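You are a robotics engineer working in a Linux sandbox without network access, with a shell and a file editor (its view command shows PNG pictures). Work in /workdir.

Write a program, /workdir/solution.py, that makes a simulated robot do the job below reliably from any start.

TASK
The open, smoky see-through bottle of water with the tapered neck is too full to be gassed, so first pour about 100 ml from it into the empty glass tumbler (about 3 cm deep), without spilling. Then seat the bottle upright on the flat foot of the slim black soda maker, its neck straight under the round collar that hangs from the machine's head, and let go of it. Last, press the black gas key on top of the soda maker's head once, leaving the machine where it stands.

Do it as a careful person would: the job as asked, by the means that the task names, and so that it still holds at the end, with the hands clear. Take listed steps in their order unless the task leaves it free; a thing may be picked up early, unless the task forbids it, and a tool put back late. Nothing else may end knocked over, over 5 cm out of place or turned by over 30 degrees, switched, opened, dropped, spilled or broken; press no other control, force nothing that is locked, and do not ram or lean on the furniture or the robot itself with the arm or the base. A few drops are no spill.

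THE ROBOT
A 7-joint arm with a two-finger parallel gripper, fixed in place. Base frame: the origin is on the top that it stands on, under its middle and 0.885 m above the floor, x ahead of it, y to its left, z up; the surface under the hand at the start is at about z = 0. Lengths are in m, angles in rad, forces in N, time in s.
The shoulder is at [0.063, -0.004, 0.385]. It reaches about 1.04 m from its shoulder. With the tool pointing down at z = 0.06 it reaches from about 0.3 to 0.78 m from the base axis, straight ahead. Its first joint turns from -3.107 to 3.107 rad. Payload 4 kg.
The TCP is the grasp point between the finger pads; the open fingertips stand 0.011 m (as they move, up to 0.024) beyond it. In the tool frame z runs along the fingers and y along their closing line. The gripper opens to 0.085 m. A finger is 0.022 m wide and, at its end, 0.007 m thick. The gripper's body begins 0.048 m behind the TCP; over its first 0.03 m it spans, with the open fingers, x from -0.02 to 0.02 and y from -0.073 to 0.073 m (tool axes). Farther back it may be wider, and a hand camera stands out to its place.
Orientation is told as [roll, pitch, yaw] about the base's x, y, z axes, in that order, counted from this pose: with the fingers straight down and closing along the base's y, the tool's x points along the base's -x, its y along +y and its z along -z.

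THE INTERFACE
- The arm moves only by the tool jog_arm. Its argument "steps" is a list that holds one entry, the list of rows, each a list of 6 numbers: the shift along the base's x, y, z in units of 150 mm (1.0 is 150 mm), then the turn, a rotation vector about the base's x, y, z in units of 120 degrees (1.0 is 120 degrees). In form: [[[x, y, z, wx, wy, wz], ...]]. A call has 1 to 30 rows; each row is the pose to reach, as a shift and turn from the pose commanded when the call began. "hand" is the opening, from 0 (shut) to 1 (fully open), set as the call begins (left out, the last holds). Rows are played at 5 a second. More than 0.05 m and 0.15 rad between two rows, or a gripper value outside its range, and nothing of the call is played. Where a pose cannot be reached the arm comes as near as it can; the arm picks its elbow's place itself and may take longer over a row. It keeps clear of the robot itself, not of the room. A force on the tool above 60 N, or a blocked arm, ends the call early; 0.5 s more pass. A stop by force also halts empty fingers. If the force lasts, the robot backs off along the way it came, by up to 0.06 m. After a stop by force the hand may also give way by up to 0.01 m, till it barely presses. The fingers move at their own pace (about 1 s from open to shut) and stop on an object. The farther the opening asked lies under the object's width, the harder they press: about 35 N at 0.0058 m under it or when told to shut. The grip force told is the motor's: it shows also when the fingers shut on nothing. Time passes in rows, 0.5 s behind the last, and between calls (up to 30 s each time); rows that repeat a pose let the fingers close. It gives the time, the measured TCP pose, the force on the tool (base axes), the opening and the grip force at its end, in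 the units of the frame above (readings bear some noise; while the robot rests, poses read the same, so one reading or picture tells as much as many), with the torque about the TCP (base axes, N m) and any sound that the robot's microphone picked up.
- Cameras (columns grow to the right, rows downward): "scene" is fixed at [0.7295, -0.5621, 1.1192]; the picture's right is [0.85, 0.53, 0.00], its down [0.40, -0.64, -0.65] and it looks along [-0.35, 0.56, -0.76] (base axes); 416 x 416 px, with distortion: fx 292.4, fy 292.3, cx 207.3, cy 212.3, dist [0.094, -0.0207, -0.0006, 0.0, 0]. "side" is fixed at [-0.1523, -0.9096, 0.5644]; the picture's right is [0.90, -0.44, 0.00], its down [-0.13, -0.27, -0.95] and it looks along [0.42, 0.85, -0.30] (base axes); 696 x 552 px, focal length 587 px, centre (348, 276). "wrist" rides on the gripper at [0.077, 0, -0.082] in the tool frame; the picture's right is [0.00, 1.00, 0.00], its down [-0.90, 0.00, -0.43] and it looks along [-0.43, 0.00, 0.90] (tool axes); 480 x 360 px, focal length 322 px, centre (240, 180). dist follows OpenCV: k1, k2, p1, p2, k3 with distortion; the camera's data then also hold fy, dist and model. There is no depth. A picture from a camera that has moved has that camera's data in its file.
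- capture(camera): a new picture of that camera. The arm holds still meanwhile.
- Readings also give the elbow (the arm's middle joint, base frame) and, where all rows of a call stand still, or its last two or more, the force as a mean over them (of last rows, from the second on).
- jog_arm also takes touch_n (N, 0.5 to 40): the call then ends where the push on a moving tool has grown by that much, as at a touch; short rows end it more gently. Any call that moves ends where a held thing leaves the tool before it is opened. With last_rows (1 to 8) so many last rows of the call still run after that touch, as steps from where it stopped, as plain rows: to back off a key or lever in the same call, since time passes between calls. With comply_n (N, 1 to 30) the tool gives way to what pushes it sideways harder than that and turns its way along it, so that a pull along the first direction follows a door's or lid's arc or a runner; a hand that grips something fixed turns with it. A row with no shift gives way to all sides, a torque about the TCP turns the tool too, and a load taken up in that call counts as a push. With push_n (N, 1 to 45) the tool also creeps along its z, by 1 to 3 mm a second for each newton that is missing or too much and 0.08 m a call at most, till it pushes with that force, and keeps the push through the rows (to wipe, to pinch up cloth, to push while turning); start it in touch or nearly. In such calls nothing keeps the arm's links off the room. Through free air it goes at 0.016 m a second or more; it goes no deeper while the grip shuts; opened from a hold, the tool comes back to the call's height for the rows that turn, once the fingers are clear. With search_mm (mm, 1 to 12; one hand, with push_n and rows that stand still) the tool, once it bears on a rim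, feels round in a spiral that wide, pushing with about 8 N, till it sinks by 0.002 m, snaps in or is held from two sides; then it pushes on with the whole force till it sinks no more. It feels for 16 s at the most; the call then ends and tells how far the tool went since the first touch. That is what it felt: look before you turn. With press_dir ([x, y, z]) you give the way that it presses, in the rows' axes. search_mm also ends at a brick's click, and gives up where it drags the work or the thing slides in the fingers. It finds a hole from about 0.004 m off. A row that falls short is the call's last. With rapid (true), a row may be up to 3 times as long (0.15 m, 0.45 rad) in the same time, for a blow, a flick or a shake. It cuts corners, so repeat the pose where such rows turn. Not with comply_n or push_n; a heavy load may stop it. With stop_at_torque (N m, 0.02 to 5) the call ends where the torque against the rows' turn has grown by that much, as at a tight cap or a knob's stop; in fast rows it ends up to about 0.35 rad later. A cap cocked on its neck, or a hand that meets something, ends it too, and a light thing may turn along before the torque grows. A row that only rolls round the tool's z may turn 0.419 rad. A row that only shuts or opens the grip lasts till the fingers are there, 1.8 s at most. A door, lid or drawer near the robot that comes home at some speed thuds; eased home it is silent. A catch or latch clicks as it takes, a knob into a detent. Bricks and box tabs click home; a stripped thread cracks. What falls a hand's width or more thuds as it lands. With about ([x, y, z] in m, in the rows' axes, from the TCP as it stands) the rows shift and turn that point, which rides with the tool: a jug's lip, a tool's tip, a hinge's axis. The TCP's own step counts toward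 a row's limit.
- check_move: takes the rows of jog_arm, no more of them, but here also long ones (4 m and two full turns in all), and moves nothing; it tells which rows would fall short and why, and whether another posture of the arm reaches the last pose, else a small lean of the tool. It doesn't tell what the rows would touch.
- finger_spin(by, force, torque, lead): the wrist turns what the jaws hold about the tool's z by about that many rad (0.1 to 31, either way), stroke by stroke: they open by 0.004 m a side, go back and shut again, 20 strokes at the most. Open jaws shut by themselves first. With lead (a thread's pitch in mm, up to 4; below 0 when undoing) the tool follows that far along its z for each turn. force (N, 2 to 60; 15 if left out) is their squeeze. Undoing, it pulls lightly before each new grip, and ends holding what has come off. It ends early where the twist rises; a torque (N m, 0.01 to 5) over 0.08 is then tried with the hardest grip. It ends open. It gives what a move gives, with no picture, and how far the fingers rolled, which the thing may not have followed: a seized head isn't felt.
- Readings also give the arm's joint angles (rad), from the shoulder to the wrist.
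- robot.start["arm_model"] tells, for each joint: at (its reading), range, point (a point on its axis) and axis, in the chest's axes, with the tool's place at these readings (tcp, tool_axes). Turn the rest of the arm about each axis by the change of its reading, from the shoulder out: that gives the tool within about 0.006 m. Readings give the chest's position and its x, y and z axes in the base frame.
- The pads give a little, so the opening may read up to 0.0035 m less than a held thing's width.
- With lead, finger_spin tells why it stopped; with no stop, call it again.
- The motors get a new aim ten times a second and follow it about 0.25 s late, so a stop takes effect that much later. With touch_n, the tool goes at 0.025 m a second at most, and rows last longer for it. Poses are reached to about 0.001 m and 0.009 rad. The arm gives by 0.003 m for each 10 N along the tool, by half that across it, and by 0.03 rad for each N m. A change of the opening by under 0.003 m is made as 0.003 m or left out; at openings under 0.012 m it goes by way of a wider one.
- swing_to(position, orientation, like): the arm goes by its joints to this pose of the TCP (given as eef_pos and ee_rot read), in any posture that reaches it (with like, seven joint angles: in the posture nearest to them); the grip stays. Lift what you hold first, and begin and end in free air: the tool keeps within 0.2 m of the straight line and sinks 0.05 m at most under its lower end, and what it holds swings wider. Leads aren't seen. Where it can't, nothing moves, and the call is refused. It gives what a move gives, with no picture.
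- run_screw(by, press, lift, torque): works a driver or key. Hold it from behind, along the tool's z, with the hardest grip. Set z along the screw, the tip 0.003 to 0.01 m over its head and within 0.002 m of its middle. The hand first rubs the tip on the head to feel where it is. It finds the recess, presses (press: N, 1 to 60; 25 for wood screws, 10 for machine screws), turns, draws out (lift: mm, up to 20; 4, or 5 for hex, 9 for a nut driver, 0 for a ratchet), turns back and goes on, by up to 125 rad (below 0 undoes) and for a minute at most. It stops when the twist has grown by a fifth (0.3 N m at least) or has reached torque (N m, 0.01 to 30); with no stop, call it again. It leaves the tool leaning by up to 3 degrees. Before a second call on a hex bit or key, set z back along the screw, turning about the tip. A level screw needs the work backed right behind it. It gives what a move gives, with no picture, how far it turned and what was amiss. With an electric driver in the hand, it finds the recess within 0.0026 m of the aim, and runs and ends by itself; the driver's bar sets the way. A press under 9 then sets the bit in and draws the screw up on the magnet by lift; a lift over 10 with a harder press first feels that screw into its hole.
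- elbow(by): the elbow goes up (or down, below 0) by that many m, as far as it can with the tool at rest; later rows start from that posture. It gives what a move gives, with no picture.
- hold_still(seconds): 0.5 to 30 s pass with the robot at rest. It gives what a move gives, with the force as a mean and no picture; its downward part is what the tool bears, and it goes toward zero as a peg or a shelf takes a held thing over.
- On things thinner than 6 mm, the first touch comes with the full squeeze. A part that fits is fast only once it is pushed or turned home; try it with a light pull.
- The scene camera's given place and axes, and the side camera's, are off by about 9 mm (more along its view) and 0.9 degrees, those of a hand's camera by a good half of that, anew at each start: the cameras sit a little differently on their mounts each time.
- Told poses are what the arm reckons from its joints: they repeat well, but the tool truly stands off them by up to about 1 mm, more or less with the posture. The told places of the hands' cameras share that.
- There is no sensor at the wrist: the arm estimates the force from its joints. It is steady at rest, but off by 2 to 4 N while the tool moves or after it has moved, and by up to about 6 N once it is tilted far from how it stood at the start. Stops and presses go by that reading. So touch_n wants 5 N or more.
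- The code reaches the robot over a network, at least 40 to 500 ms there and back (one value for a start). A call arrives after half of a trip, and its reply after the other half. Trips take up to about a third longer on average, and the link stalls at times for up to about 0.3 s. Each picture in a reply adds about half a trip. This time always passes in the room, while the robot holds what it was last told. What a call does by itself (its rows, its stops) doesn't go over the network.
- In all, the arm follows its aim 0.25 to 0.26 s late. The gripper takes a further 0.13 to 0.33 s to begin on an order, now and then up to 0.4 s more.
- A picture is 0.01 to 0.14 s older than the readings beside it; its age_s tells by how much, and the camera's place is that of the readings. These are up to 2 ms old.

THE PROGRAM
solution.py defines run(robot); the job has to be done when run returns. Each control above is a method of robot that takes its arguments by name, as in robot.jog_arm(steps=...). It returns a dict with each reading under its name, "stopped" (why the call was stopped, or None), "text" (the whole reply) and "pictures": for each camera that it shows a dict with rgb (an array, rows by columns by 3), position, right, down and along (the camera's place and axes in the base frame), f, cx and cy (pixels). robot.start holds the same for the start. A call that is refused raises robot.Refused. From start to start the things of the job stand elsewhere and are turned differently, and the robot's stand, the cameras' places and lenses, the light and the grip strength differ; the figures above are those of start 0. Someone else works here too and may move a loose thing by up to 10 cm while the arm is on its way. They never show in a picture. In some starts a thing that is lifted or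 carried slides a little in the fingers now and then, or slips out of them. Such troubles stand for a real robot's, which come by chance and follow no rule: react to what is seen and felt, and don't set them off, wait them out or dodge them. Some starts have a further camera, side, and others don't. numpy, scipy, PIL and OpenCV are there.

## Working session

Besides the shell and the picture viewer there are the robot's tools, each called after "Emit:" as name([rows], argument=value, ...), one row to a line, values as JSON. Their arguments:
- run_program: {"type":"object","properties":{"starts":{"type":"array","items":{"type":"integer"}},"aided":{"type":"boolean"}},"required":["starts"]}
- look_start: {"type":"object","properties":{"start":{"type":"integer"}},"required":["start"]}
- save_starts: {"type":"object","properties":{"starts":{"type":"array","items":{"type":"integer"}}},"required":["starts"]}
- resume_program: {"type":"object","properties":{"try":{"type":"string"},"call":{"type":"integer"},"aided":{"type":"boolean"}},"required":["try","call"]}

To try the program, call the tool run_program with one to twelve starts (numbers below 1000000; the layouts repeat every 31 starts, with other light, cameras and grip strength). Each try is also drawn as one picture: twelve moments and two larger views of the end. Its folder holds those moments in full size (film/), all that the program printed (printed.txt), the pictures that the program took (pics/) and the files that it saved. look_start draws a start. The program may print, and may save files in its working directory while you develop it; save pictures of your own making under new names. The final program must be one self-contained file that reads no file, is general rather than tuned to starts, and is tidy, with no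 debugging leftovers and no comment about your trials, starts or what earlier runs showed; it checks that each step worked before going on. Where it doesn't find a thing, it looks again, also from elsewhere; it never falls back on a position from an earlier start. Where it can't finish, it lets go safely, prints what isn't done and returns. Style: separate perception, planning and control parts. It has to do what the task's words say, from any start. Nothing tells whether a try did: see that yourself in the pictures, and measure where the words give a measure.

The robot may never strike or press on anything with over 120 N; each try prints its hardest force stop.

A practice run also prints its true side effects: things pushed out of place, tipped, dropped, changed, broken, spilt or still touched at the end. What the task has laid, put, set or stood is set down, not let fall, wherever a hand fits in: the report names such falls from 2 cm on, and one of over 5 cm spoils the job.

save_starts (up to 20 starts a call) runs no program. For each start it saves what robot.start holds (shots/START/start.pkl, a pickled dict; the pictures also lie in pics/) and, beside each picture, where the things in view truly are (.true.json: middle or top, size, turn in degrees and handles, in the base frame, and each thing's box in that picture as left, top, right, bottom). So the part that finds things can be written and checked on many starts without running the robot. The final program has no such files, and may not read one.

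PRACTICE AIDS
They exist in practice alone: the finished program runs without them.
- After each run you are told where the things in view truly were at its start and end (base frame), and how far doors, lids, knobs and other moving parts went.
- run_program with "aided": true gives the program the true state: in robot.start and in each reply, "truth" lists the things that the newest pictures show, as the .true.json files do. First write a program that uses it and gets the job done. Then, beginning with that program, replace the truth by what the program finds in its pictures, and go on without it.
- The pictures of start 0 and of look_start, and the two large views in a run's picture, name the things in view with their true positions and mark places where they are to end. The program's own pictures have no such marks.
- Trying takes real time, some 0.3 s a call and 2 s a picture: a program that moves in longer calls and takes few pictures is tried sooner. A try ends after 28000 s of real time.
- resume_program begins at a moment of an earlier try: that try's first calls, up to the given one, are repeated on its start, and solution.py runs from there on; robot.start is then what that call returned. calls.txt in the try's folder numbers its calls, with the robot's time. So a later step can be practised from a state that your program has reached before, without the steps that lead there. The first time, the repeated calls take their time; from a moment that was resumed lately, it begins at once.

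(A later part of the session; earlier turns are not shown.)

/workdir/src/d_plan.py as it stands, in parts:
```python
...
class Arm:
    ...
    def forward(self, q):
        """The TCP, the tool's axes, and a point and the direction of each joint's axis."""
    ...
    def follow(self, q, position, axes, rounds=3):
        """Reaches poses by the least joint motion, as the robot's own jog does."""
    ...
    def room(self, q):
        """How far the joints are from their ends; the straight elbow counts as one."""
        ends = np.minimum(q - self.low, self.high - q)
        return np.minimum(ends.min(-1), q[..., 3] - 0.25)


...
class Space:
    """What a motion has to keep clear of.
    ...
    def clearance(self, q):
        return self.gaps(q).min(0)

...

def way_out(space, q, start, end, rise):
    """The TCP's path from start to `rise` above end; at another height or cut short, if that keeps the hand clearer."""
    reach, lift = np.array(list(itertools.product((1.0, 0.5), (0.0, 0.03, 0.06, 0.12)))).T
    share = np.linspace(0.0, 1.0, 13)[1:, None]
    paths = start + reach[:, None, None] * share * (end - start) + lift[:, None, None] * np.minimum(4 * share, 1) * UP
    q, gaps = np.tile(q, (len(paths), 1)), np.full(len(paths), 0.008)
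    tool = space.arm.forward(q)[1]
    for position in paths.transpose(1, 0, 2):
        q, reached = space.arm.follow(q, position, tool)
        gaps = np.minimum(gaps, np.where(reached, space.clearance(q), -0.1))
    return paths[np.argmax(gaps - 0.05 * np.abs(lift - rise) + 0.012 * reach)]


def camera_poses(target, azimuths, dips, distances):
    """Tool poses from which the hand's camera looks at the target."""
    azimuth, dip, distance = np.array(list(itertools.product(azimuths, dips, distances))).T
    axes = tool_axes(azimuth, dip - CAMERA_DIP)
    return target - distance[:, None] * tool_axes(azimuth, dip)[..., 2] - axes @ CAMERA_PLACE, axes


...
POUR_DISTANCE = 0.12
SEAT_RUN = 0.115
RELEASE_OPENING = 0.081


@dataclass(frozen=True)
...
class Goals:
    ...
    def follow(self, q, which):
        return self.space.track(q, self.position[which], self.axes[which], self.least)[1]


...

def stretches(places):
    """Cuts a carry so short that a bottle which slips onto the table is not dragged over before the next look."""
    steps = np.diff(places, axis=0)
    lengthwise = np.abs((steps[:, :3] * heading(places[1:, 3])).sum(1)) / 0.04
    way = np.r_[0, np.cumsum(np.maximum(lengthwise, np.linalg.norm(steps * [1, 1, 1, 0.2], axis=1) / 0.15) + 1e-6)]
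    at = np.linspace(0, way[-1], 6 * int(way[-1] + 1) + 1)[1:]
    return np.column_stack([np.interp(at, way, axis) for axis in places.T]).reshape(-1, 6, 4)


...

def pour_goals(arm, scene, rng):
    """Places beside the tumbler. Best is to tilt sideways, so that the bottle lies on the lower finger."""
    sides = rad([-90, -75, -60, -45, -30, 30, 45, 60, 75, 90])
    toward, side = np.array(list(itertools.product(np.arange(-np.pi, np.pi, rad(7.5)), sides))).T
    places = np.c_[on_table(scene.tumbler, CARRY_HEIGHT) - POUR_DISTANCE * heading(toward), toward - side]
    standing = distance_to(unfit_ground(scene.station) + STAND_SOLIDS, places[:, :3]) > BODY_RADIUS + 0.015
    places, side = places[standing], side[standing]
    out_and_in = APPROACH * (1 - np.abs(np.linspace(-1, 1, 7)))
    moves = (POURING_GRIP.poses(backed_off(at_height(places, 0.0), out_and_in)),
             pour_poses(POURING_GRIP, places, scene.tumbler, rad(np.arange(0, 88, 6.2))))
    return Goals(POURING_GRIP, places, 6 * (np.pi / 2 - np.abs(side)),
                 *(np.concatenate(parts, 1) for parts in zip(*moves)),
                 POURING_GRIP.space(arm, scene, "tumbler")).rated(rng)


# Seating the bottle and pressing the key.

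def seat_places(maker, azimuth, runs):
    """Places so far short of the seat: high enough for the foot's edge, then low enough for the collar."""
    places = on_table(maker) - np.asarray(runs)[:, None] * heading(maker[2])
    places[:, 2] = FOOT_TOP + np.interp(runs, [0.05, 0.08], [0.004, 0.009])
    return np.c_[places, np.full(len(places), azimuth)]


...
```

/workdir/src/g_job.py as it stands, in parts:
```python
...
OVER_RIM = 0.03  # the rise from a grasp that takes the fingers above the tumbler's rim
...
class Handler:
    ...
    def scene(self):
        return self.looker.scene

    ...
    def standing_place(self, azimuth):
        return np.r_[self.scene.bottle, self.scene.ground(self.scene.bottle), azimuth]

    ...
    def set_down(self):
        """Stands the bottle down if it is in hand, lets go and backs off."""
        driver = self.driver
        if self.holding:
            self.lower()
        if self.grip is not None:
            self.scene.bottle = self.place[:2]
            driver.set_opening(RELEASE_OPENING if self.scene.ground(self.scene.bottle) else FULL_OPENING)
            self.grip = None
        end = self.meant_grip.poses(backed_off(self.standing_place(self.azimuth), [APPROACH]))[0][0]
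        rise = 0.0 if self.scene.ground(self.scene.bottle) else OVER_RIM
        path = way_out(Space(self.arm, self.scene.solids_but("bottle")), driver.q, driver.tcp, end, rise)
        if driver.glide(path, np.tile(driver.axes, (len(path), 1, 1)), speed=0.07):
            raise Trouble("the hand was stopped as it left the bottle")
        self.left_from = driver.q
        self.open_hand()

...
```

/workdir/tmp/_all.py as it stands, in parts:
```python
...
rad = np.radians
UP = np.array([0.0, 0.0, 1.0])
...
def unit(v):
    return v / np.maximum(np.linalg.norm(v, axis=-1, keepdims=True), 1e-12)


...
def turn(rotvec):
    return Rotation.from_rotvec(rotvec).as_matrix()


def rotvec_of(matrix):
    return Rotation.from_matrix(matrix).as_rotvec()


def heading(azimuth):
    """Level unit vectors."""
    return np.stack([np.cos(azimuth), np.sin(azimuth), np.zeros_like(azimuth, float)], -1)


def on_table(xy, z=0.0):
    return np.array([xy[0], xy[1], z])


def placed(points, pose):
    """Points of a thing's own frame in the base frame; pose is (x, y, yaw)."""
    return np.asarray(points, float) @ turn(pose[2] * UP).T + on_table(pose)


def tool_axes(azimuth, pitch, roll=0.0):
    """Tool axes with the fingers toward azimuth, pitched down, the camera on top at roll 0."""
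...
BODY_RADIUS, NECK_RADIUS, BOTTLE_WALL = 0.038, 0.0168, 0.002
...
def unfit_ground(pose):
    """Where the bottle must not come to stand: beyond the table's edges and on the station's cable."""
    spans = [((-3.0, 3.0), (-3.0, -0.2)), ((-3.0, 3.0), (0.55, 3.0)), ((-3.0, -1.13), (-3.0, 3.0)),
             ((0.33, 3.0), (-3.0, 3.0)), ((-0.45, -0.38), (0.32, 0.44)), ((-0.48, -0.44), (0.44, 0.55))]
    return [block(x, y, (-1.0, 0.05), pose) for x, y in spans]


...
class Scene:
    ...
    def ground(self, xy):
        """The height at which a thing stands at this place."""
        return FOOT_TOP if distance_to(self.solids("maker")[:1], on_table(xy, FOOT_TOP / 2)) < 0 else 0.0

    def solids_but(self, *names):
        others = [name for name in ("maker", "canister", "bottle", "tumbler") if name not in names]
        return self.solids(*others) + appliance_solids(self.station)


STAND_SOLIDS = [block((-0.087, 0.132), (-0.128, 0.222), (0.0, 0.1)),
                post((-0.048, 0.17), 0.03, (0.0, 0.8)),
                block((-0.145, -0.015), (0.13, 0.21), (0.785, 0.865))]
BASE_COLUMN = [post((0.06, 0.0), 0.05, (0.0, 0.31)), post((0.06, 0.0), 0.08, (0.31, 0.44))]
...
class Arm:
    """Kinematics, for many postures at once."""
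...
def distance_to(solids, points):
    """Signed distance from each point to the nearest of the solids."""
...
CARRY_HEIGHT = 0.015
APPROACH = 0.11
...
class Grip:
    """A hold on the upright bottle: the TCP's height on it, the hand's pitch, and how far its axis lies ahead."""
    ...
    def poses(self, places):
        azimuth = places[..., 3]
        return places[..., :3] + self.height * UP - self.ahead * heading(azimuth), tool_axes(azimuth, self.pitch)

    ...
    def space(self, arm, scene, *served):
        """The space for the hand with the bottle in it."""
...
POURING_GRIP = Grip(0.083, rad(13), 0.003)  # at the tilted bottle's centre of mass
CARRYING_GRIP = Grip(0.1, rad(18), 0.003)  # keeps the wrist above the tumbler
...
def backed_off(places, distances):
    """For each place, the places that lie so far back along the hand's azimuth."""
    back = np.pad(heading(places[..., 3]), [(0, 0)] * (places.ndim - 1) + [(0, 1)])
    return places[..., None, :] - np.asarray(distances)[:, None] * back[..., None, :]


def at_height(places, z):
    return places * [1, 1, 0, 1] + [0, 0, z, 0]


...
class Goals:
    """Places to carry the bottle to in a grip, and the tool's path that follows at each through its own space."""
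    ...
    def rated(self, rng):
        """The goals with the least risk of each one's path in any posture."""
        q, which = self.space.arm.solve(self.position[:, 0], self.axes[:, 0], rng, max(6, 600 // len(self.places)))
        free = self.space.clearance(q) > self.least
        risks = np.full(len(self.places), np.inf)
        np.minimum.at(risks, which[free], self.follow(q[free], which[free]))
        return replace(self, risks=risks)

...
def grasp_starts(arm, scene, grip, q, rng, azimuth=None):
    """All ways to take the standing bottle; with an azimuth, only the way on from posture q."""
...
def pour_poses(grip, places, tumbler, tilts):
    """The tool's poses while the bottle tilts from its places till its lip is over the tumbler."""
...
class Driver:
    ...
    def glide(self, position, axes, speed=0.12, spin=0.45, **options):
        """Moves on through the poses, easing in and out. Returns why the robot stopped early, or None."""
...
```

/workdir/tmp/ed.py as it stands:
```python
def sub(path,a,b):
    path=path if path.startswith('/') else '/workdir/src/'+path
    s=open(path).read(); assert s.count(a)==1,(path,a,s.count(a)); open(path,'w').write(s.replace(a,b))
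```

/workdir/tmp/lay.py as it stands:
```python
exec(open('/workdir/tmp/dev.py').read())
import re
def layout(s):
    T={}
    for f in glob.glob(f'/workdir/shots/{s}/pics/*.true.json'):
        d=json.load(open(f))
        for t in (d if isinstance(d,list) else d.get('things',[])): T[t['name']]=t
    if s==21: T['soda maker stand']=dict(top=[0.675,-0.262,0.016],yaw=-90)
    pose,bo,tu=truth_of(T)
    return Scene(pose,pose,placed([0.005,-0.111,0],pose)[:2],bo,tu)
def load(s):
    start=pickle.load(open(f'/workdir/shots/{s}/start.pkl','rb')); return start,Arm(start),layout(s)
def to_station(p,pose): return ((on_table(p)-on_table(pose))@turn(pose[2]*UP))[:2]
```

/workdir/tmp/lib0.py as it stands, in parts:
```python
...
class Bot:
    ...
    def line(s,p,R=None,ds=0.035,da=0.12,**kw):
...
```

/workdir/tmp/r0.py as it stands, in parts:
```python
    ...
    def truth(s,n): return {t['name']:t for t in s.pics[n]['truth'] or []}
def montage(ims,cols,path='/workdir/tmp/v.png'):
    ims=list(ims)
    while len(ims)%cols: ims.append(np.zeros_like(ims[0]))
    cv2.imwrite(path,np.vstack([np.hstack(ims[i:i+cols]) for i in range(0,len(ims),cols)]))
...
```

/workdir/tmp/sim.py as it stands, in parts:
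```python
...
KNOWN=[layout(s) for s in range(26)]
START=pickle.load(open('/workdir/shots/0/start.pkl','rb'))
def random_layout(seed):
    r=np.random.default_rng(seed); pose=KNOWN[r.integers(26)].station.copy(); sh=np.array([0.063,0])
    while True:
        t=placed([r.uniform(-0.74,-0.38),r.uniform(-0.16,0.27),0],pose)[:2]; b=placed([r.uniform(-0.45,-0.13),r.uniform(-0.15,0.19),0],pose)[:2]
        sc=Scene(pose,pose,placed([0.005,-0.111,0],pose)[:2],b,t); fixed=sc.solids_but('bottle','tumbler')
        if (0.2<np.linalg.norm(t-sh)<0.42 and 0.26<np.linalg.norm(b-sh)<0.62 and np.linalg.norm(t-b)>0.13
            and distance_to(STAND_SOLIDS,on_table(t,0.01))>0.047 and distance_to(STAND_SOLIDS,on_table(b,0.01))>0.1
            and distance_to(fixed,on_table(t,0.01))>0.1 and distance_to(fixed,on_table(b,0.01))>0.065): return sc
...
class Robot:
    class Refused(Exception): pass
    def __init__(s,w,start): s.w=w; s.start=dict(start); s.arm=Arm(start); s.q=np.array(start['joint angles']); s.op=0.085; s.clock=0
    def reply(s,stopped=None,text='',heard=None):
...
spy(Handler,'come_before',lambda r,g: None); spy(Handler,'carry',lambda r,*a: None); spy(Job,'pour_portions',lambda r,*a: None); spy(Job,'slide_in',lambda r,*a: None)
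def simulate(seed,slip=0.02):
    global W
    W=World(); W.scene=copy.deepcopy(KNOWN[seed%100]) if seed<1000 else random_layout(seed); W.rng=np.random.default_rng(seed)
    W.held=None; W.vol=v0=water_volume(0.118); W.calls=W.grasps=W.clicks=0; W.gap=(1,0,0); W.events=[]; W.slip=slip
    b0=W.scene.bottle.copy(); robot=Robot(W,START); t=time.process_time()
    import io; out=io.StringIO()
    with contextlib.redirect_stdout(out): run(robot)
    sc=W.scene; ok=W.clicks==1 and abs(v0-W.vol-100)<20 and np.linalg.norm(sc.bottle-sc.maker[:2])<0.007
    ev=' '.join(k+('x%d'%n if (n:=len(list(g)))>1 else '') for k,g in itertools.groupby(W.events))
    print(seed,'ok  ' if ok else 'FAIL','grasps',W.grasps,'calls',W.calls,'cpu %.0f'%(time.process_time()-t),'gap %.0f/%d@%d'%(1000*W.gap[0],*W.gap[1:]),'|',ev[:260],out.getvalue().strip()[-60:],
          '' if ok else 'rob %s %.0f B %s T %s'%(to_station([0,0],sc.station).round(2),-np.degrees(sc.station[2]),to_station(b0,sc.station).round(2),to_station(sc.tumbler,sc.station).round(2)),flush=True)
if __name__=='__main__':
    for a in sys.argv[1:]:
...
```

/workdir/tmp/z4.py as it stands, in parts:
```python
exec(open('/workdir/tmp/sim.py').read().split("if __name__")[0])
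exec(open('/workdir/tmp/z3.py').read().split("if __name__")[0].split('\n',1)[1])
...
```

```bash
cd /workdir && timeout 570 python tmp/sim.py 1110:1160 > tmp/o4.txt 2>&1; cat tmp/o3.txt tmp/o4.txt | wc -l; cat tmp/o3.txt tmp/o4.txt | grep -E "FAIL|none|reach|!l|!come|Error" | cut -c1-330
```

```text
61
1041 ok   grasps 4 calls 130 cpu 16 gap 17/0@17 | none pour 15 side45 seat 14 slip  
1050 FAIL grasps 3 calls 96 cpu 88 gap 12/0@19 | nonex3 pour 9 side-60 nonex28 !line_up:there is no free way for the bottle nonex28 !line_up:there is no free way for the bottle  pressing the gas key (there is no free way for the bottle). rob [-0.77 -0.04] -45 B [-0.42 -0.05] T [-0.63  0.27]
1053 FAIL grasps 0 calls 5 cpu 88 gap 65/0@2 | nonex28 !line_up:there is no free way for the bottle nonex28 !line_up:there is no free way for the bottle  pressing the gas key (there is no free way for the bottle). rob [-0.73 -0.04] -45 B [-0.28  0.05] T [-0.59  0.27]
1054 FAIL grasps 3 calls 96 cpu 84 gap 15/0@43 | nonex3 slip none pour 9 side-75 nonex28 !line_up:there is no free way for the bottle nonex28 !line_up:there is no free way for the bottle  pressing the gas key (there is no free way for the bottle). rob [-0.73 -0.04] -45 B [-0.14 -0.04] T [-0.68  0.2 ]
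1062 FAIL grasps 3 calls 50 cpu 104 gap 12/0@48 | nonex27 !line_up:there is no free way for the bottle nonex26 !line_up:there is no free way for the bottle  pressing the gas key (there is no free way for the bottle). rob [-0.68  0.16] -90 B [-0.22  0.1 ] T [-0.62 -0.11]
1064 ok   grasps 3 calls 105 cpu 8 gap 19/0@21 | none pour 11 side-75 seat 14 slip  
1068 ok   grasps 3 calls 93 cpu 8 gap 19/0@75 | none pour 7 side-75 seat 14  
1124 ok   grasps 4 calls 117 cpu 15 gap 9/0@14 | none pour 9 side-60 slip seat 14 slip  
1125 ok   grasps 3 calls 98 cpu 7 gap 14/0@19 | none slip pour 11 side76 seat 13  
1133 ok   grasps 4 calls 97 cpu 14 gap 11/0@55 | slip none pour 17 side-30 seat 17  
1135 FAIL grasps 4 calls 65 cpu 127 gap 10/0@21 | nonex25 !line_up:there is no free way for the bottle nonex27 !line_up:there is no free way for the bottle  pressing the gas key (there is no free way for the bottle). rob [-0.68  0.16] -90 B [-0.28 -0.14] T [-0.53 -0.1 ]
1138 FAIL grasps 10 calls 164 cpu 112 gap 13/0@44 | nonex21 !line_up:there is no free way for the bottle nonex21 !line_up:there is no free way for the bottle  pressing the gas key (there is no free way for the bottle). rob [-0.77  0.01] -45 B [-0.4  -0.05] T [-0.53  0.22]
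```

```bash
cd /workdir && cat > tmp/z5.py <<'EOF'
exec(open('/workdir/tmp/sim.py').read().split("if __name__")[0])
arm=Arm(START); q=np.array(START['joint angles'])
def topview(sc,k=380):
    xs=np.arange(-1.1,0.2,1/k); ys=np.arange(0.7,-0.35,-1/k); X,Y=np.meshgrid(xs,ys)
    P=placed(np.dstack([X,Y,0.01+0*X]),sc.station); im=np.full(X.shape+(3,),230,np.uint8)
    for solids,col in ((unfit_ground(sc.station),(170,200,230)),(sc.solids_but('bottle','tumbler'),(90,90,90)),(STAND_SOLIDS[:1],(150,150,150)),(STAND_SOLIDS[1:2]+BASE_COLUMN[:1],(40,40,40)),(sc.solids('bottle'),(200,80,0)),(sc.solids('tumbler'),(0,160,220))):
        im[distance_to(solids,P)<0]=col
    px=lambda p:tuple(int(v) for v in ((to_station(p,sc.station)-[-1.1,0.7])*[k,-k]))
    return im,px
def montage(ims,cols,path='/workdir/tmp/v.png'):
    ims=list(ims)
    while len(ims)%cols: ims.append(np.zeros_like(ims[0]))
    cv2.imwrite(path,np.vstack([np.hstack(ims[i:i+cols]) for i in range(0,len(ims),cols)]))
if __name__=='__main__':
  ims=[]
  for s in map(int,sys.argv[1:]):
    sc=copy.deepcopy(KNOWN[s]) if s<100 else random_layout(s); rng=np.random.default_rng(0); im,px=topview(sc)
    st=grasp_starts(arm,sc,CARRYING_GRIP,q,rng)
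    for p in st.places: cv2.line(im,px(p),px(p[:3]-0.15*heading(p[3])),(200,80,0),1)
    for goals,col in ((pour_goals,(0,140,0)),(seat_goals,(0,0,200))):
        g=goals(arm,sc,rng); tot=g.risks+g.costs
        for p,t in zip(g.places,tot):
            if np.isfinite(t): cv2.circle(im,px(p),3,col,-1); cv2.line(im,px(p),px(p[:3]-0.15*heading(p[3])),col,1)
    cv2.putText(im,str(s),(4,16),cv2.FONT_HERSHEY_SIMPLEX,0.55,(0,0,0),1,cv2.LINE_AA); ims.append(im)
  montage(ims,3)
EOF
python tmp/z5.py 1050 1053 1054 1062 1135 1138 1020 1022 23
```

```text
(no output)
```

View /workdir/tmp/v.png

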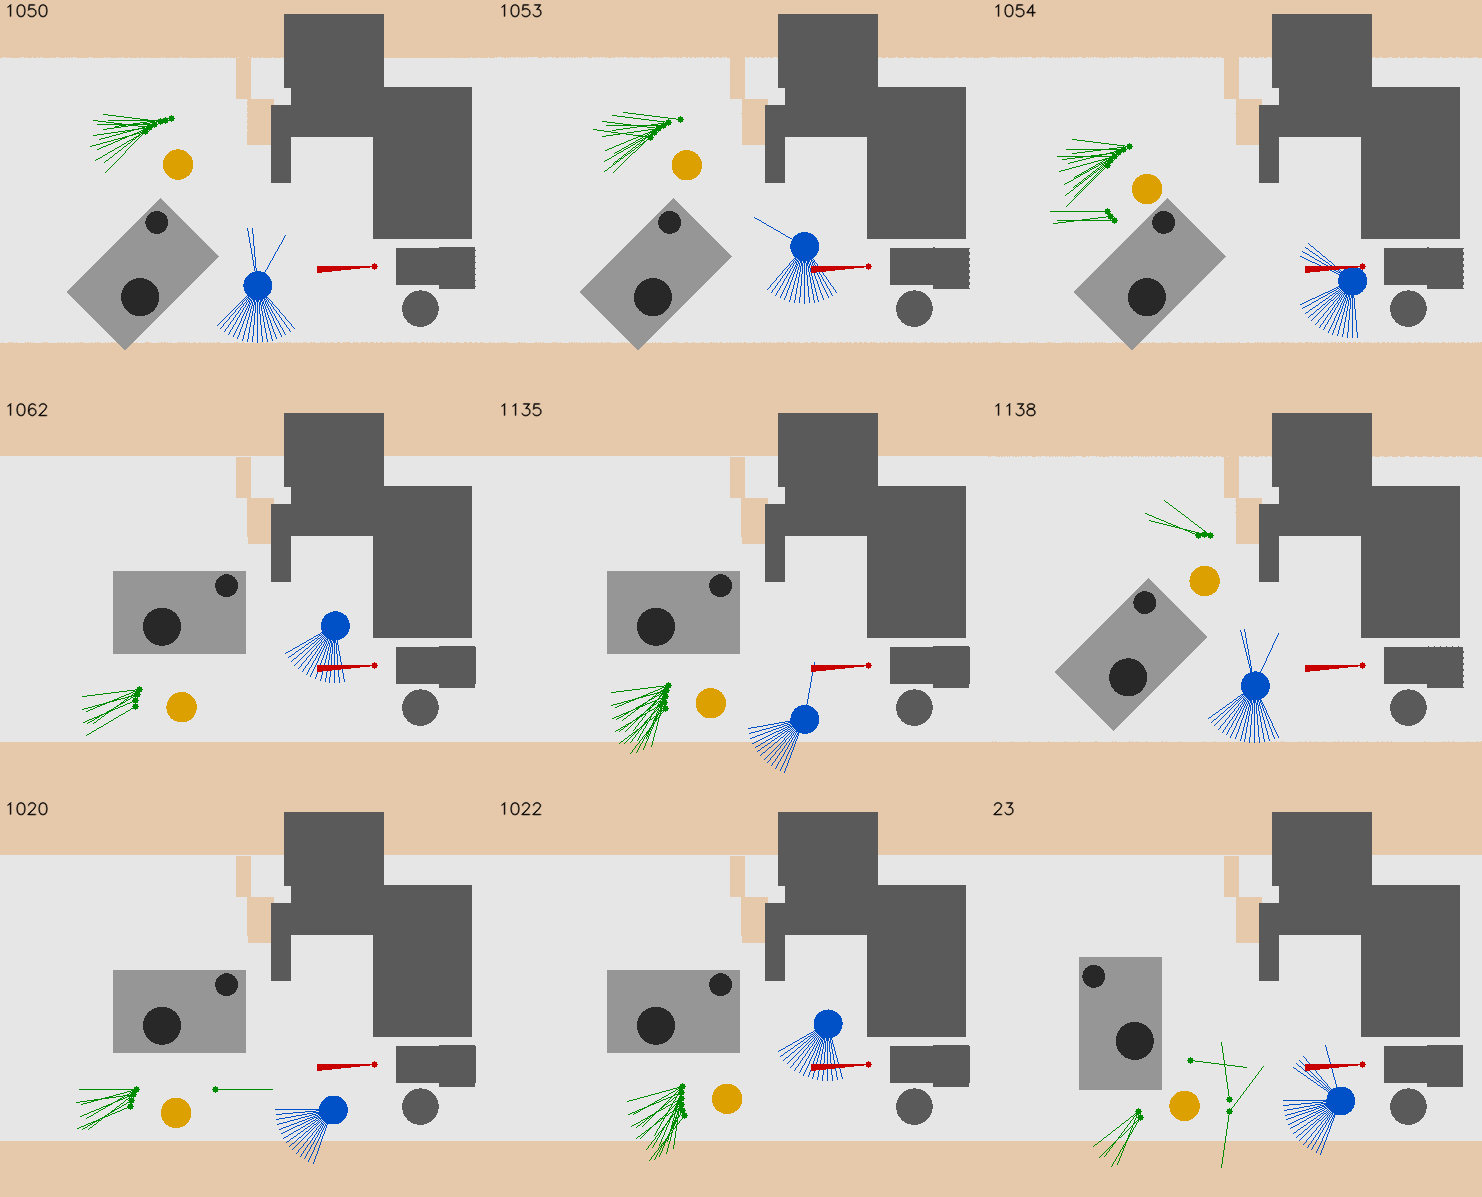

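```bash
cd /workdir && pkill -f tmp/sim.py; cat tmp/o3.txt tmp/o4.txt | wc -l; cat tmp/o3.txt | tail -n +30 | grep -E "FAIL|nonex|reach|!l|!come|Error" | cut -c1-30,200-330; cat > tmp/z6.py <<'EOF'
exec(open('/workdir/tmp/z5.py').read().split("if __name__")[0])
def goals_of(sc,rng,grip=POURING_GRIP,sides=(-90,-75,-60,-45,-30,30,45,60,75,90),margin=0.015,back=APPROACH,dist=0.12,step=7.5,top=88):
    toward, side = np.array(list(itertools.product(np.arange(-np.pi, np.pi, rad(step)), rad(sides)))).T
    places = np.c_[on_table(sc.tumbler, CARRY_HEIGHT) - dist * heading(toward), toward - side]
    standing = (distance_to(unfit_ground(sc.station), places[:, :3]) > BODY_RADIUS + margin)&(distance_to(STAND_SOLIDS, places[:, :3]) > BODY_RADIUS + 0.012)
    places, side = places[standing], side[standing]
    out_and_in = back * (1 - np.abs(np.linspace(-1, 1, 7)))
    moves = (grip.poses(backed_off(at_height(places, 0.0), out_and_in)), pour_poses(grip, places, sc.tumbler, rad(np.arange(0, top, 6.2))))
    return Goals(grip, places, 6 * np.abs(np.pi / 2 - np.abs(side)), *(np.concatenate(parts, 1) for parts in zip(*moves)), grip.space(arm, sc, "tumbler")).rated(rng)
V={'base':{},'fine':dict(step=4),'fwd':dict(sides=(-22,-15,-7,0,7,15,22)),'back':dict(sides=(-105,-98,98,105)),'noback':dict(back=0.0),'edge':dict(margin=-0.005),'d16':dict(dist=0.16),'d20':dict(dist=0.2),'p22':dict(grip=Grip(0.083,rad(22),0.005)),'p30':dict(grip=Grip(0.083,rad(30),0.01)),'p30b':dict(grip=Grip(0.083,rad(30),0.01),sides=(-120,-105,105,120))}
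if __name__=='__main__':
  print('     ',' '.join('%9s'%k for k in V))
  for s in map(int,sys.argv[1:]):
    sc=copy.deepcopy(KNOWN[s]) if s<100 else random_layout(s); rng=np.random.default_rng(0); row=[]
    mid=placed([-0.3,0.0,0],sc.station)[:2]
    for k,v in V.items():
        g=goals_of(sc,rng,**v); near=(g.places[:,:2]-sc.tumbler)@unit(mid-sc.tumbler)>0.0; ok=np.isfinite(g.risks)&near
        row.append('%4d/%4.1f'%(ok.sum(),g.risks[ok].min()) if ok.any() else '        -')
    print('%5d'%s,' '.join(row),flush=True)
EOF
python tmp/z6.py 1050 1053 1054 1062 1135 1138 1020 1022 22 23 24 8 9 5 6
```

```text
68Traceback (most recent call last):
  File "/workdir/tmp/z6.py", line 1, in <module>
    exec(open('/workdir/tmp/z5.py').read().split("if __name__")[0])
    ~~~~^^^^^^^^^^^^^^^^^^^^^^^^^^^^^^^^^^^^^^^^^^^^^^^^^^^^^^^^^^^
  File "<string>", line 1
    exec(open('/workdir/tmp/sim.py').read().split("
                                                  ^
SyntaxError: unterminated string literal (detected at line 1)
```

```bash
cd /workdir && sed -i "1s/.*/exec(open('\/workdir\/tmp\/z5.py').read().rsplit('\\\\nif __name__',1)[0])/" tmp/z6.py && head -1 tmp/z6.py && (python tmp/z6.py 1050 1053 1054 1062 1135 1138 1020 > tmp/o1.txt & python tmp/z6.py 1022 22 23 24 8 9 5 6 > tmp/o2.txt; wait); cat tmp/o1.txt tmp/o2.txt
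```

```text
exec(open('/workdir/tmp/z5.py').read().rsplit('\nif __name__',1)[0])
           base      fine       fwd      back    noback      edge       d16       d20       p22       p30      p30b
 1050         -    2/ 5.9    6/ 4.4         -    4/ 3.1         -         -         -    1/ 5.9    1/ 3.7         -
 1053         -         -    3/ 6.2         -    2/ 4.9         -         -         -         -         -         -
 1054         -    1/ 7.1         -         -         -         -         -         -         -         -         -
 1062         -         -         -         -   16/ 3.2         -         -         -    1/ 5.9   10/ 2.9         -
 1135         -         -         -         -   11/ 4.9    1/ 8.7         -         -         -    1/ 7.1         -
 1138         -         -    7/ 3.4         -    3/ 4.1         -         -         -    2/ 9.0    1/11.4         -
 1020    1/10.1    1/10.0    1/ 7.7         -   20/ 2.4         -         -         -    6/ 5.4   15/ 2.4         -
           base      fine       fwd      back    noback      edge       d16       d20       p22       p30      p30b
 1022         -    3/ 8.0         -         -    6/ 5.0    1/ 8.5         -         -         -    1/ 6.2         -
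   22    6/ 4.2    8/ 4.3    9/ 3.8         -   26/ 1.6    4/ 6.3    2/ 8.2         -   13/ 2.0   23/ 1.4         -
   23    2/ 9.4    5/ 6.9         -         -   50/ 2.0    3/ 8.5    1/ 8.6    1/ 4.9    8/ 3.8   21/ 2.6         -
   24    2/ 6.0    5/ 5.6    2/ 5.2         -   26/ 2.7    2/ 5.1    1/ 5.4    1/ 6.4    7/ 3.5   16/ 2.6         -
    8    4/ 2.3    6/ 2.1   13/ 1.6         -    6/ 1.9    3/ 7.0    2/ 3.5    1/10.1    2/ 2.3    5/ 1.3         -
    9   10/ 1.7   19/ 1.6   16/ 1.7         -   18/ 1.2   10/ 1.6    9/ 1.8    9/ 2.1    9/ 1.0   10/ 0.9         -
    5   20/ 1.3   38/ 1.1   25/ 1.0         -   22/ 1.1   19/ 1.3   19/ 1.3   18/ 1.4   19/ 0.8   16/ 0.7         -
    6   14/ 3.7   27/ 3.8    1/10.1         -   23/ 3.3   12/ 3.7    8/ 3.0    4/ 3.0    7/ 3.7    4/ 3.0         -
```

```bash
cd /workdir && python - <<'EOF'
s=open('/workdir/tmp/z6.py').read()
import re
s=re.sub(r"V=\{.*\n","S=tuple(range(-90,91,15))\nV={'all':dict(sides=S,step=5),'b08':dict(sides=S,step=5,back=0.08),'b065':dict(sides=S,step=5,back=0.065),'b03':dict(sides=S,step=5,back=0.03),'b0':dict(sides=S,step=5,back=0.0),'p18':dict(sides=S,step=5,grip=Grip(0.083,rad(18),0.003)),'p18b065':dict(sides=S,step=5,back=0.065,grip=Grip(0.083,rad(18),0.003)),'p22b065':dict(sides=S,step=5,back=0.065,grip=Grip(0.083,rad(22),0.005))}\n",s)
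s=s.replace("g.risks[ok].min()","(g.risks+g.costs)[ok].min()")
open('/workdir/tmp/z6.py','w').write(s)
EOF
(python tmp/z6.py 1050 1053 1054 1062 1135 1138 1020 > tmp/o1.txt & python tmp/z6.py 1022 22 23 24 8 9 5 6 > tmp/o2.txt; wait); cat tmp/o1.txt tmp/o2.txt; python - <<'EOF'
import re,glob
# joint ranges and how close the real arm came to them
for f in sorted(glob.glob('/workdir/runs/01[369]*/log.txt'))[:0]: pass
EOF
```

```text
            all       b08      b065       b03        b0       p18   p18b065   p22b065
 1050    5/ 8.3    5/ 8.1    6/ 8.1   16/ 5.1   15/ 4.9    3/10.6    6/12.0    6/ 9.2
 1053    4/13.3    3/13.3    2/14.1    2/13.5    7/10.6    5/12.5    3/13.5    1/15.4
 1054    1/ 5.7    1/ 6.6    2/ 6.0    2/ 5.8    2/ 6.5         -    1/ 8.3         -
 1062         -    4/13.4    9/11.5   26/ 7.6   30/ 7.3         -   12/10.1   28/ 7.0
 1135         -    2/ 8.0         -    5/ 5.8   15/ 5.6         -         -    2/ 7.8
 1138    6/13.7   10/11.6   13/10.6   14/10.0   13/10.2    5/11.5    9/ 9.8   11/ 9.5
 1020    1/16.8    8/10.9   11/ 9.5   20/ 7.5   36/ 7.1    5/10.3   20/ 8.0   27/ 7.0
            all       b08      b065       b03        b0       p18   p18b065   p22b065
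 1022    1/ 7.7         -    2/ 5.3    6/ 4.6    9/ 4.5         -    1/ 7.4    2/ 6.2
   22   12/ 9.4   18/ 9.0   28/ 7.2   38/ 5.7   47/ 5.6   17/ 8.4   35/ 6.7   41/ 5.6
   23    2/ 7.2    7/ 6.9   24/ 6.1   50/ 5.0   77/ 4.7    8/ 7.3   30/ 6.1   46/ 4.5
   24    5/ 5.6   13/ 5.6   17/ 5.6   42/ 5.6   61/ 5.6    7/10.6   26/ 7.7   43/ 6.8
    8   16/ 9.7   18/ 8.1   22/ 8.2   25/ 7.2   26/ 7.0   14/ 8.2   21/ 7.5   23/ 7.3
    9   25/ 6.9   27/ 6.5   29/ 6.5   30/ 5.6   41/ 5.6   25/ 6.9   26/ 5.7   30/ 5.4
    5   44/ 4.5   49/ 4.3   48/ 4.3   50/ 4.5   52/ 4.8   41/ 4.2   44/ 4.2   46/ 4.3
    6   22/ 4.6   23/ 4.4   22/ 4.3   28/ 4.3   38/ 4.1   11/ 4.8   19/ 5.7   15/ 4.6
```

```bash
cd /workdir && python - <<'EOF'
exec(open('/workdir/tmp/ed.py').read())
s=open('/workdir/src/d_plan.py').read()
a=s.index('def way_out('); b=s.index('def camera_poses(')
s=s[:a]+s[b:]
a=s.index('def pour_goals('); b=s.index('# Seating the bottle and pressing the key.')
s=s[:a]+'''def pour_goals(arm, scene, rng):
    """Places beside the tumbler where the hand can pour, and leave after a swivel round the bottle if need be.

    Best is to tilt sideways, so that the bottle lies on the lower finger.
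    """
    def rated(places, costs, way=np.zeros((1, 0, 4))):
        moves = (POURING_GRIP.poses(at_height(places, 0.0)[:, None] + way),
                 pour_poses(POURING_GRIP, places, scene.tumbler, rad(np.arange(0, 88, 6.2))))
        return Goals(POURING_GRIP, places, costs, *(np.concatenate(parts, 1) for parts in zip(*moves)),
                     POURING_GRIP.space(arm, scene, "tumbler")).rated(rng)

    toward, side = rad(np.array(list(itertools.product(np.arange(0, 360, 6), np.arange(-90, 91, 15))))).T
    places = np.c_[on_table(scene.tumbler, CARRY_HEIGHT) - POUR_DISTANCE * heading(toward), toward - side]
    standing = distance_to(unfit_ground(scene.station) + STAND_SOLIDS, places[:, :3]) > BODY_RADIUS + 0.015
    tilting = rated(places[standing], 6 * (np.pi / 2 - np.abs(side[standing])))
    which = np.repeat(np.argsort(tilting.risks + tilting.costs)[:120], len(SWIVELS))
    swivels, places = np.resize(SWIVELS, len(which)), tilting.places[which]
    swivel = np.linspace(0.0, swivels[:, None] * [0, 0, 0, 1], 7, axis=1)
    out = np.hstack([swivel, backed_off(places + swivel[:, -1], APPROACH * np.arange(1, 4) / 3) - places[:, None]])
    return rated(places, tilting.costs[which] + 1.5 * np.abs(swivels), np.hstack([out, out[:, -2::-1]]))


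'''+s[b:]
s=s.replace('''RELEASE_OPENING = 0.081
''','''RELEASE_OPENING = 0.081
SWIVELS = rad(np.arange(-60.0, 61.0, 20.0))  # of the hand round the standing bottle
''')
s=s.replace('''def stretches(places):''','''def way_out(space, q, grip, bottle, rise):
    """The open hand's poses from posture q to `rise` above the grip's place before the bottle.

    They swivel round the bottle first, lead to another height or end short, if that keeps the arm clearer.
    """
    tcp, tool = (part[0] for part in space.arm.forward(q)[:2])
    end = grip.poses(backed_off(np.r_[bottle, np.arctan2(tool[1, 2], tool[0, 2])], [APPROACH]))[0][0]
    swivel, reach, lift = np.array(list(itertools.product(SWIVELS, (1.0, 0.5), (0.0, 0.03, 0.06, 0.12)))).T
    steps = np.arange(-7, 13)[:, None]
    share = np.maximum(steps / 12, 0)
    paths = tcp + reach[:, None, None] * share * (end - tcp) + lift[:, None, None] * np.minimum(4 * share, 1) * UP
    spins = turn((swivel[:, None, None] * np.minimum(steps / 8 + 1, 1) * UP).reshape(-1, 3)).reshape(*paths.shape, 3)
    position, axes = bottle + (spins @ (paths - bottle)[..., None])[..., 0], spins @ tool
    q, gaps = np.tile(q, (len(paths), 1)), np.full(len(paths), 0.008)
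    for step in range(len(steps)):
        q, reached = space.arm.follow(q, position[:, step], axes[:, step])
        gaps = np.min([gaps, space.clearance(q), 0.1 * (space.arm.room(q) - 0.07), 0.1 * (2.0 * reached - 1)], 0)
    best = np.argmax(gaps - 0.05 * np.abs(lift - rise) + 0.012 * reach - 0.004 * np.abs(swivel))
    return position[best], axes[best]


def stretches(places):''')
open('/workdir/src/d_plan.py','w').write(s)
sub('g_job.py','''        end = self.meant_grip.poses(backed_off(self.standing_place(self.azimuth), [APPROACH]))[0][0]
        rise = 0.0 if self.scene.ground(self.scene.bottle) else OVER_RIM
        path = way_out(Space(self.arm, self.scene.solids_but("bottle")), driver.q, driver.tcp, end, rise)
        if driver.glide(path, np.tile(driver.axes, (len(path), 1, 1)), speed=0.07):
''','''        bottle, space = self.standing_place(0.0)[:3], Space(self.arm, self.scene.solids_but("bottle"))
        if driver.glide(*way_out(space, driver.q, self.meant_grip, bottle, 0.0 if bottle[2] else OVER_RIM),
                        speed=0.07, spin=0.3):
''')
# report swivels in the simulation
sub('/workdir/tmp/sim.py',"def simulate(","""_way_out=way_out
def way_out(space,q,*a):
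    p,ax=_way_out(space,q,*a); t0=space.arm.forward(q); sw=np.degrees(rotvec_of(ax[-1]@t0[1][0].T)[2]); d=np.linalg.norm(p[-1,:2]-a[1][:2])
    if abs(sw)>1 or d<0.1: W.events.append('out%.0f/%.2f'%(sw,d))
    return p,ax
def simulate(""")
EOF
(timeout 570 python tmp/sim.py 22 23 24 8 9 1050 1053 1054 > tmp/o1.txt 2>&1 &  timeout 570 python tmp/sim.py 1062 1135 1138 1020 1022 0 1 2 > tmp/o2.txt 2>&1; wait); cat tmp/o1.txt tmp/o2.txt | cut -c1-300
```

```text
22 ok   grasps 5 calls 125 cpu 25 gap 6/0@80 | nonex2 pour 19 side60 out20/0.11 seat 14  
23 ok   grasps 3 calls 98 cpu 12 gap 18/0@66 | slip pour 14 side-75 seat 16  
24 ok   grasps 3 calls 82 cpu 10 gap 19/0@25 | pour 16 side-75 seat 14  
8 ok   grasps 3 calls 88 cpu 11 gap 22/0@68 | slip pour 11 side-45 out-20/0.11 seat 15  
9 ok   grasps 3 calls 93 cpu 12 gap 21/0@27 | pour 9 side-61 out-20/0.11 seat 15 slip  
1050 ok   grasps 4 calls 121 cpu 17 gap 15/0@21 | pour 14 side-45 out-20/0.11 seat 16 slip  
1053 ok   grasps 4 calls 99 cpu 21 gap 7/0@58 | nonex4 out-20/0.11 pour 26 side-15 seat 19  
1054 FAIL grasps 3 calls 106 cpu 79 gap 6/0@45 | nonex2 pour 9 side-75 nonex28 !line_up:there is no free way for the bottle nonex28 !line_up:there is no free way for the bottle  pressing the gas key (there is no free way for the bottle). rob [-0.73 -0.04] -45 B [-0.14 -0.04] T [-0.68  0.2 ]
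1062 FAIL grasps 2 calls 56 cpu 115 gap 10/0@29 | nonex26 !line_up:there is no free way for the bottle nonex28 !line_up:there is no free way for the bottle  pressing the gas key (there is no free way for the bottle). rob [-0.68  0.16] -90 B [-0.22  0.1 ] T [-0.62 -0.11]
1135 ok   grasps 5 calls 124 cpu 131 gap 6/0@23 | nonex27 !line_up:there is no free way for the bottle nonex22 pour 19 side75 out-20/0.11 seat 17  
1138 ok   grasps 3 calls 86 cpu 9 gap 21/0@64 | pour 13 side-14 out-20/0.11 seat 14  
1020 FAIL grasps 2 calls 32 cpu 147 gap 40/0@30 | nonex28 !line_up:there is no free way for the bottle nonex26 !line_up:there is no free way for the bottle  pressing the gas key (there is no free way for the bottle). rob [-0.68  0.16] -90 B [-0.22 -0.12] T [-0.64 -0.13]
1022 ok   grasps 4 calls 102 cpu 24 gap 8/0@44 | none slip out-20/0.11 nonex3 out-20/0.11 pour 18 side90 seat 16  
0 ok   grasps 4 calls 114 cpu 23 gap 20/0@46 | pour 9 side-75 seat 14  
1 ok   grasps 3 calls 94 cpu 13 gap 20/0@30 | pour 8 side-75 seat 14 slip  
2 ok   grasps 5 calls 137 cpu 27 gap 13/0@24 | none pour 9 side75 seat 16 slipx2 !slide_in:the bottle slid in the fingers seat 13 slip  
```

```bash
cd /workdir && sed -i 's/\[:120\], len(SWIVELS))/[:np.isfinite(tilting.risks).sum()], len(SWIVELS))/' src/d_plan.py && time python tmp/z5.py 1054 1062 1135 1020 1022 22
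```

```text
real	0m9.361s
user	0m8.767s
sys	0m0.150s
```

View /workdir/tmp/v.png

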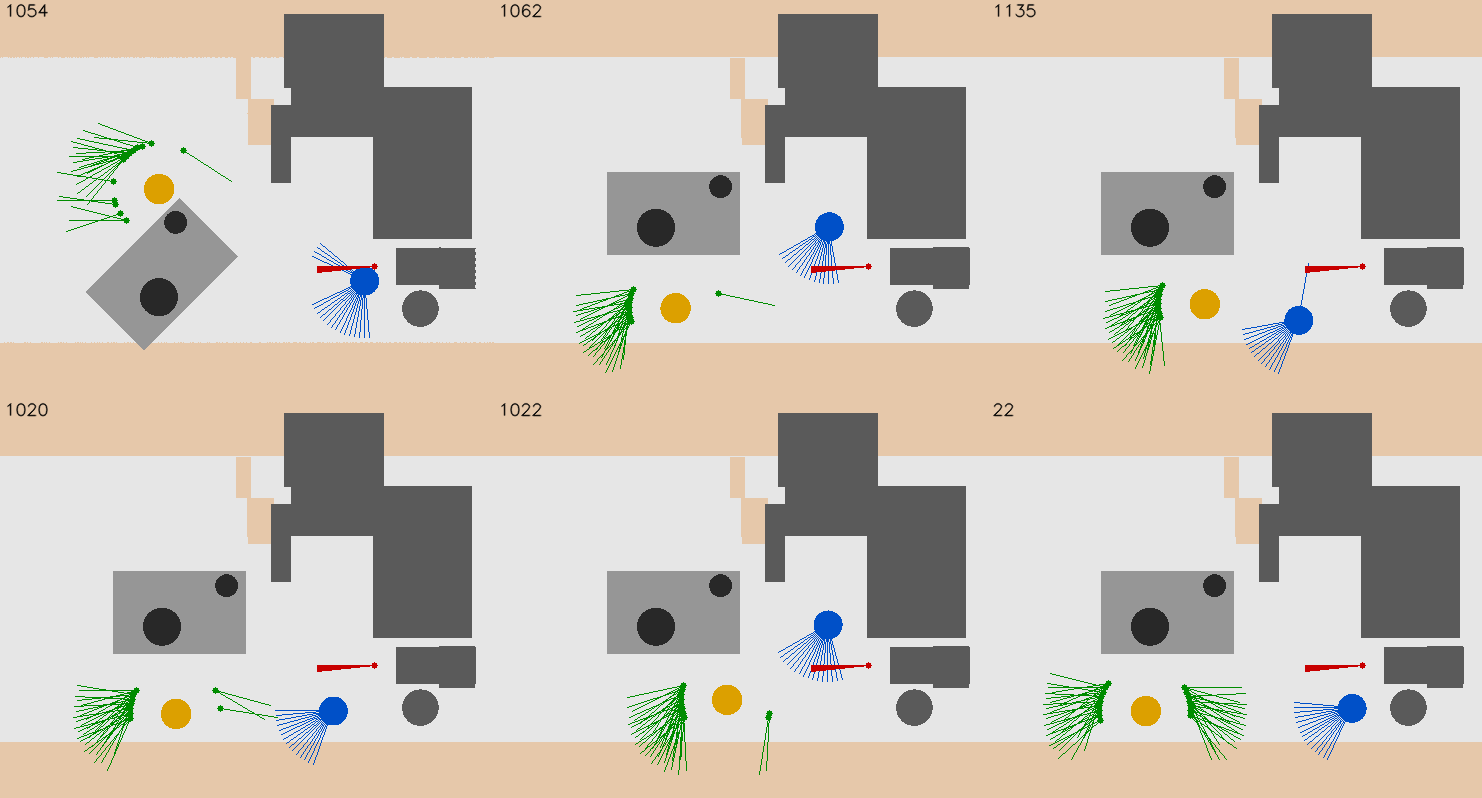

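```bash
cd /workdir && cat > tmp/z7.py <<'EOF'
exec(open('/workdir/tmp/z5.py').read().rsplit('\nif __name__',1)[0])
def goals_of(sc,rng,grip=POURING_GRIP,nod=0,rise=0.0,back=APPROACH,margin=0.015):
    toward, side = rad(np.array(list(itertools.product(np.arange(0,360,6), range(-90,91,15))))).T
    places = np.c_[on_table(sc.tumbler, CARRY_HEIGHT) - 0.12 * heading(toward), toward - side]
    standing = (distance_to(unfit_ground(sc.station), places[:, :3]) > BODY_RADIUS + margin)&(distance_to(STAND_SOLIDS, places[:, :3]) > BODY_RADIUS + 0.012)
    places, side = places[standing], side[standing]
    sh = (1 - np.abs(np.linspace(-1, 1, 7)))
    pl=backed_off(at_height(places, 0.0), back*sh)
    moves = ((grip.poses(pl)[0]+rise*sh[:,None]*UP,tool_axes(pl[...,3],grip.pitch+rad(nod)*sh)), pour_poses(grip, places, sc.tumbler, rad(np.arange(0, 88, 6.2))))
    return Goals(grip, places, 6 * np.abs(np.pi / 2 - np.abs(side)), *(np.concatenate(parts, 1) for parts in zip(*moves)), grip.space(arm, sc, "tumbler")).rated(rng)
V={'n0':{},'n10':dict(nod=10),'n15':dict(nod=15),'n20':dict(nod=20),'n15r3':dict(nod=15,rise=0.03),'n12b09':dict(nod=12,back=0.09),'n15b09':dict(nod=15,back=0.09),'b0':dict(back=0),'n15e':dict(nod=15,margin=0.005)}
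print('     ',' '.join('%9s'%k for k in V))
for s in map(int,sys.argv[1:]):
    sc=copy.deepcopy(KNOWN[s]) if s<100 else random_layout(s); rng=np.random.default_rng(0); row=[]
    mid=placed([-0.3,0.0,0],sc.station)[:2]
    for k,v in V.items():
        g=goals_of(sc,rng,**v); near=(g.places[:,:2]-sc.tumbler)@unit(mid-sc.tumbler)>0.0; ok=np.isfinite(g.risks)&near
        row.append('%4d/%4.1f'%(ok.sum(),(g.risks+g.costs)[ok].min()) if ok.any() else '        -')
    print('%5d'%s,' '.join(row),flush=True)
EOF
(python tmp/z7.py 1050 1053 1054 1062 1135 1138 1020 0 > tmp/o1.txt & python tmp/z7.py 1022 22 23 24 8 9 5 6 > tmp/o2.txt; wait); cat tmp/o1.txt tmp/o2.txt
```

```text
             n0       n10       n15       n20     n15r3    n12b09    n15b09        b0      n15e
 1050    2/10.4    4/13.3    4/10.2    3/11.8    5/10.5    5/10.5    5/10.3   12/ 5.2    3/11.0
 1053         -    1/14.6         -    1/17.1    1/17.1    1/16.3    2/12.3    5/12.0    1/17.8
 1054    1/ 7.4         -    1/ 7.3    1/ 9.7    2/ 6.8    2/ 7.0    3/ 7.4    2/ 6.9    1/ 8.9
 1062         -    6/ 8.8   22/ 8.0   25/ 6.7   23/ 7.4   25/ 6.2   27/ 6.1   34/ 7.1   27/ 6.1
 1135         -    2/ 6.5    3/ 7.7    6/ 6.7    3/ 6.5    6/ 5.8    7/ 5.1    9/ 5.2   10/ 4.8
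 1138    4/13.1    8/11.5    9/10.7   10/ 9.6   11/11.6   10/ 9.9    7/ 9.6   11/ 9.7   10/10.6
 1020    1/15.2   12/ 8.5   25/ 7.7   29/ 6.6   23/ 7.3   21/ 7.2   26/ 6.8   33/ 6.5   26/ 7.4
    0   39/ 4.0   57/ 3.8   71/ 3.7   82/ 3.8   70/ 3.9   73/ 3.8   80/ 3.9   85/ 3.7   63/ 3.8
             n0       n10       n15       n20     n15r3    n12b09    n15b09        b0      n15e
 1022         -    3/ 6.9    5/ 5.1    7/ 5.1    3/ 5.1    6/ 6.4    7/ 4.4    7/ 5.1    5/ 4.5
   22    8/10.4   26/ 7.2   38/ 6.7   41/ 5.6   33/ 5.6   33/ 5.5   35/ 5.7   42/ 6.1   38/ 5.5
   23    4/ 6.3   19/ 5.0   35/ 5.0   47/ 4.7   29/ 5.2   32/ 4.8   46/ 4.9   66/ 4.6   37/ 5.0
   24    3/12.3   13/ 8.9   36/ 6.9   40/ 6.3   30/ 6.3   35/ 6.8   45/ 6.6   45/ 6.5   33/ 5.4
    8   15/ 9.1   15/ 8.3   15/ 8.4   21/ 7.2   19/ 7.8   17/ 7.6   18/ 7.3   21/ 8.5   17/ 7.8
    9   19/ 7.4   20/ 6.4   20/ 6.5   23/ 6.4   21/ 5.9   22/ 6.4   22/ 6.0   36/ 5.6   21/ 5.9
    5   36/ 4.3   39/ 4.7   40/ 4.2   41/ 4.4   40/ 5.0   40/ 4.3   42/ 4.9   41/ 4.4   40/ 4.8
    6   19/ 4.7   24/ 4.3   21/ 4.8   22/ 4.5   25/ 4.4   23/ 4.4   23/ 4.3   32/ 4.2   21/ 4.3
```

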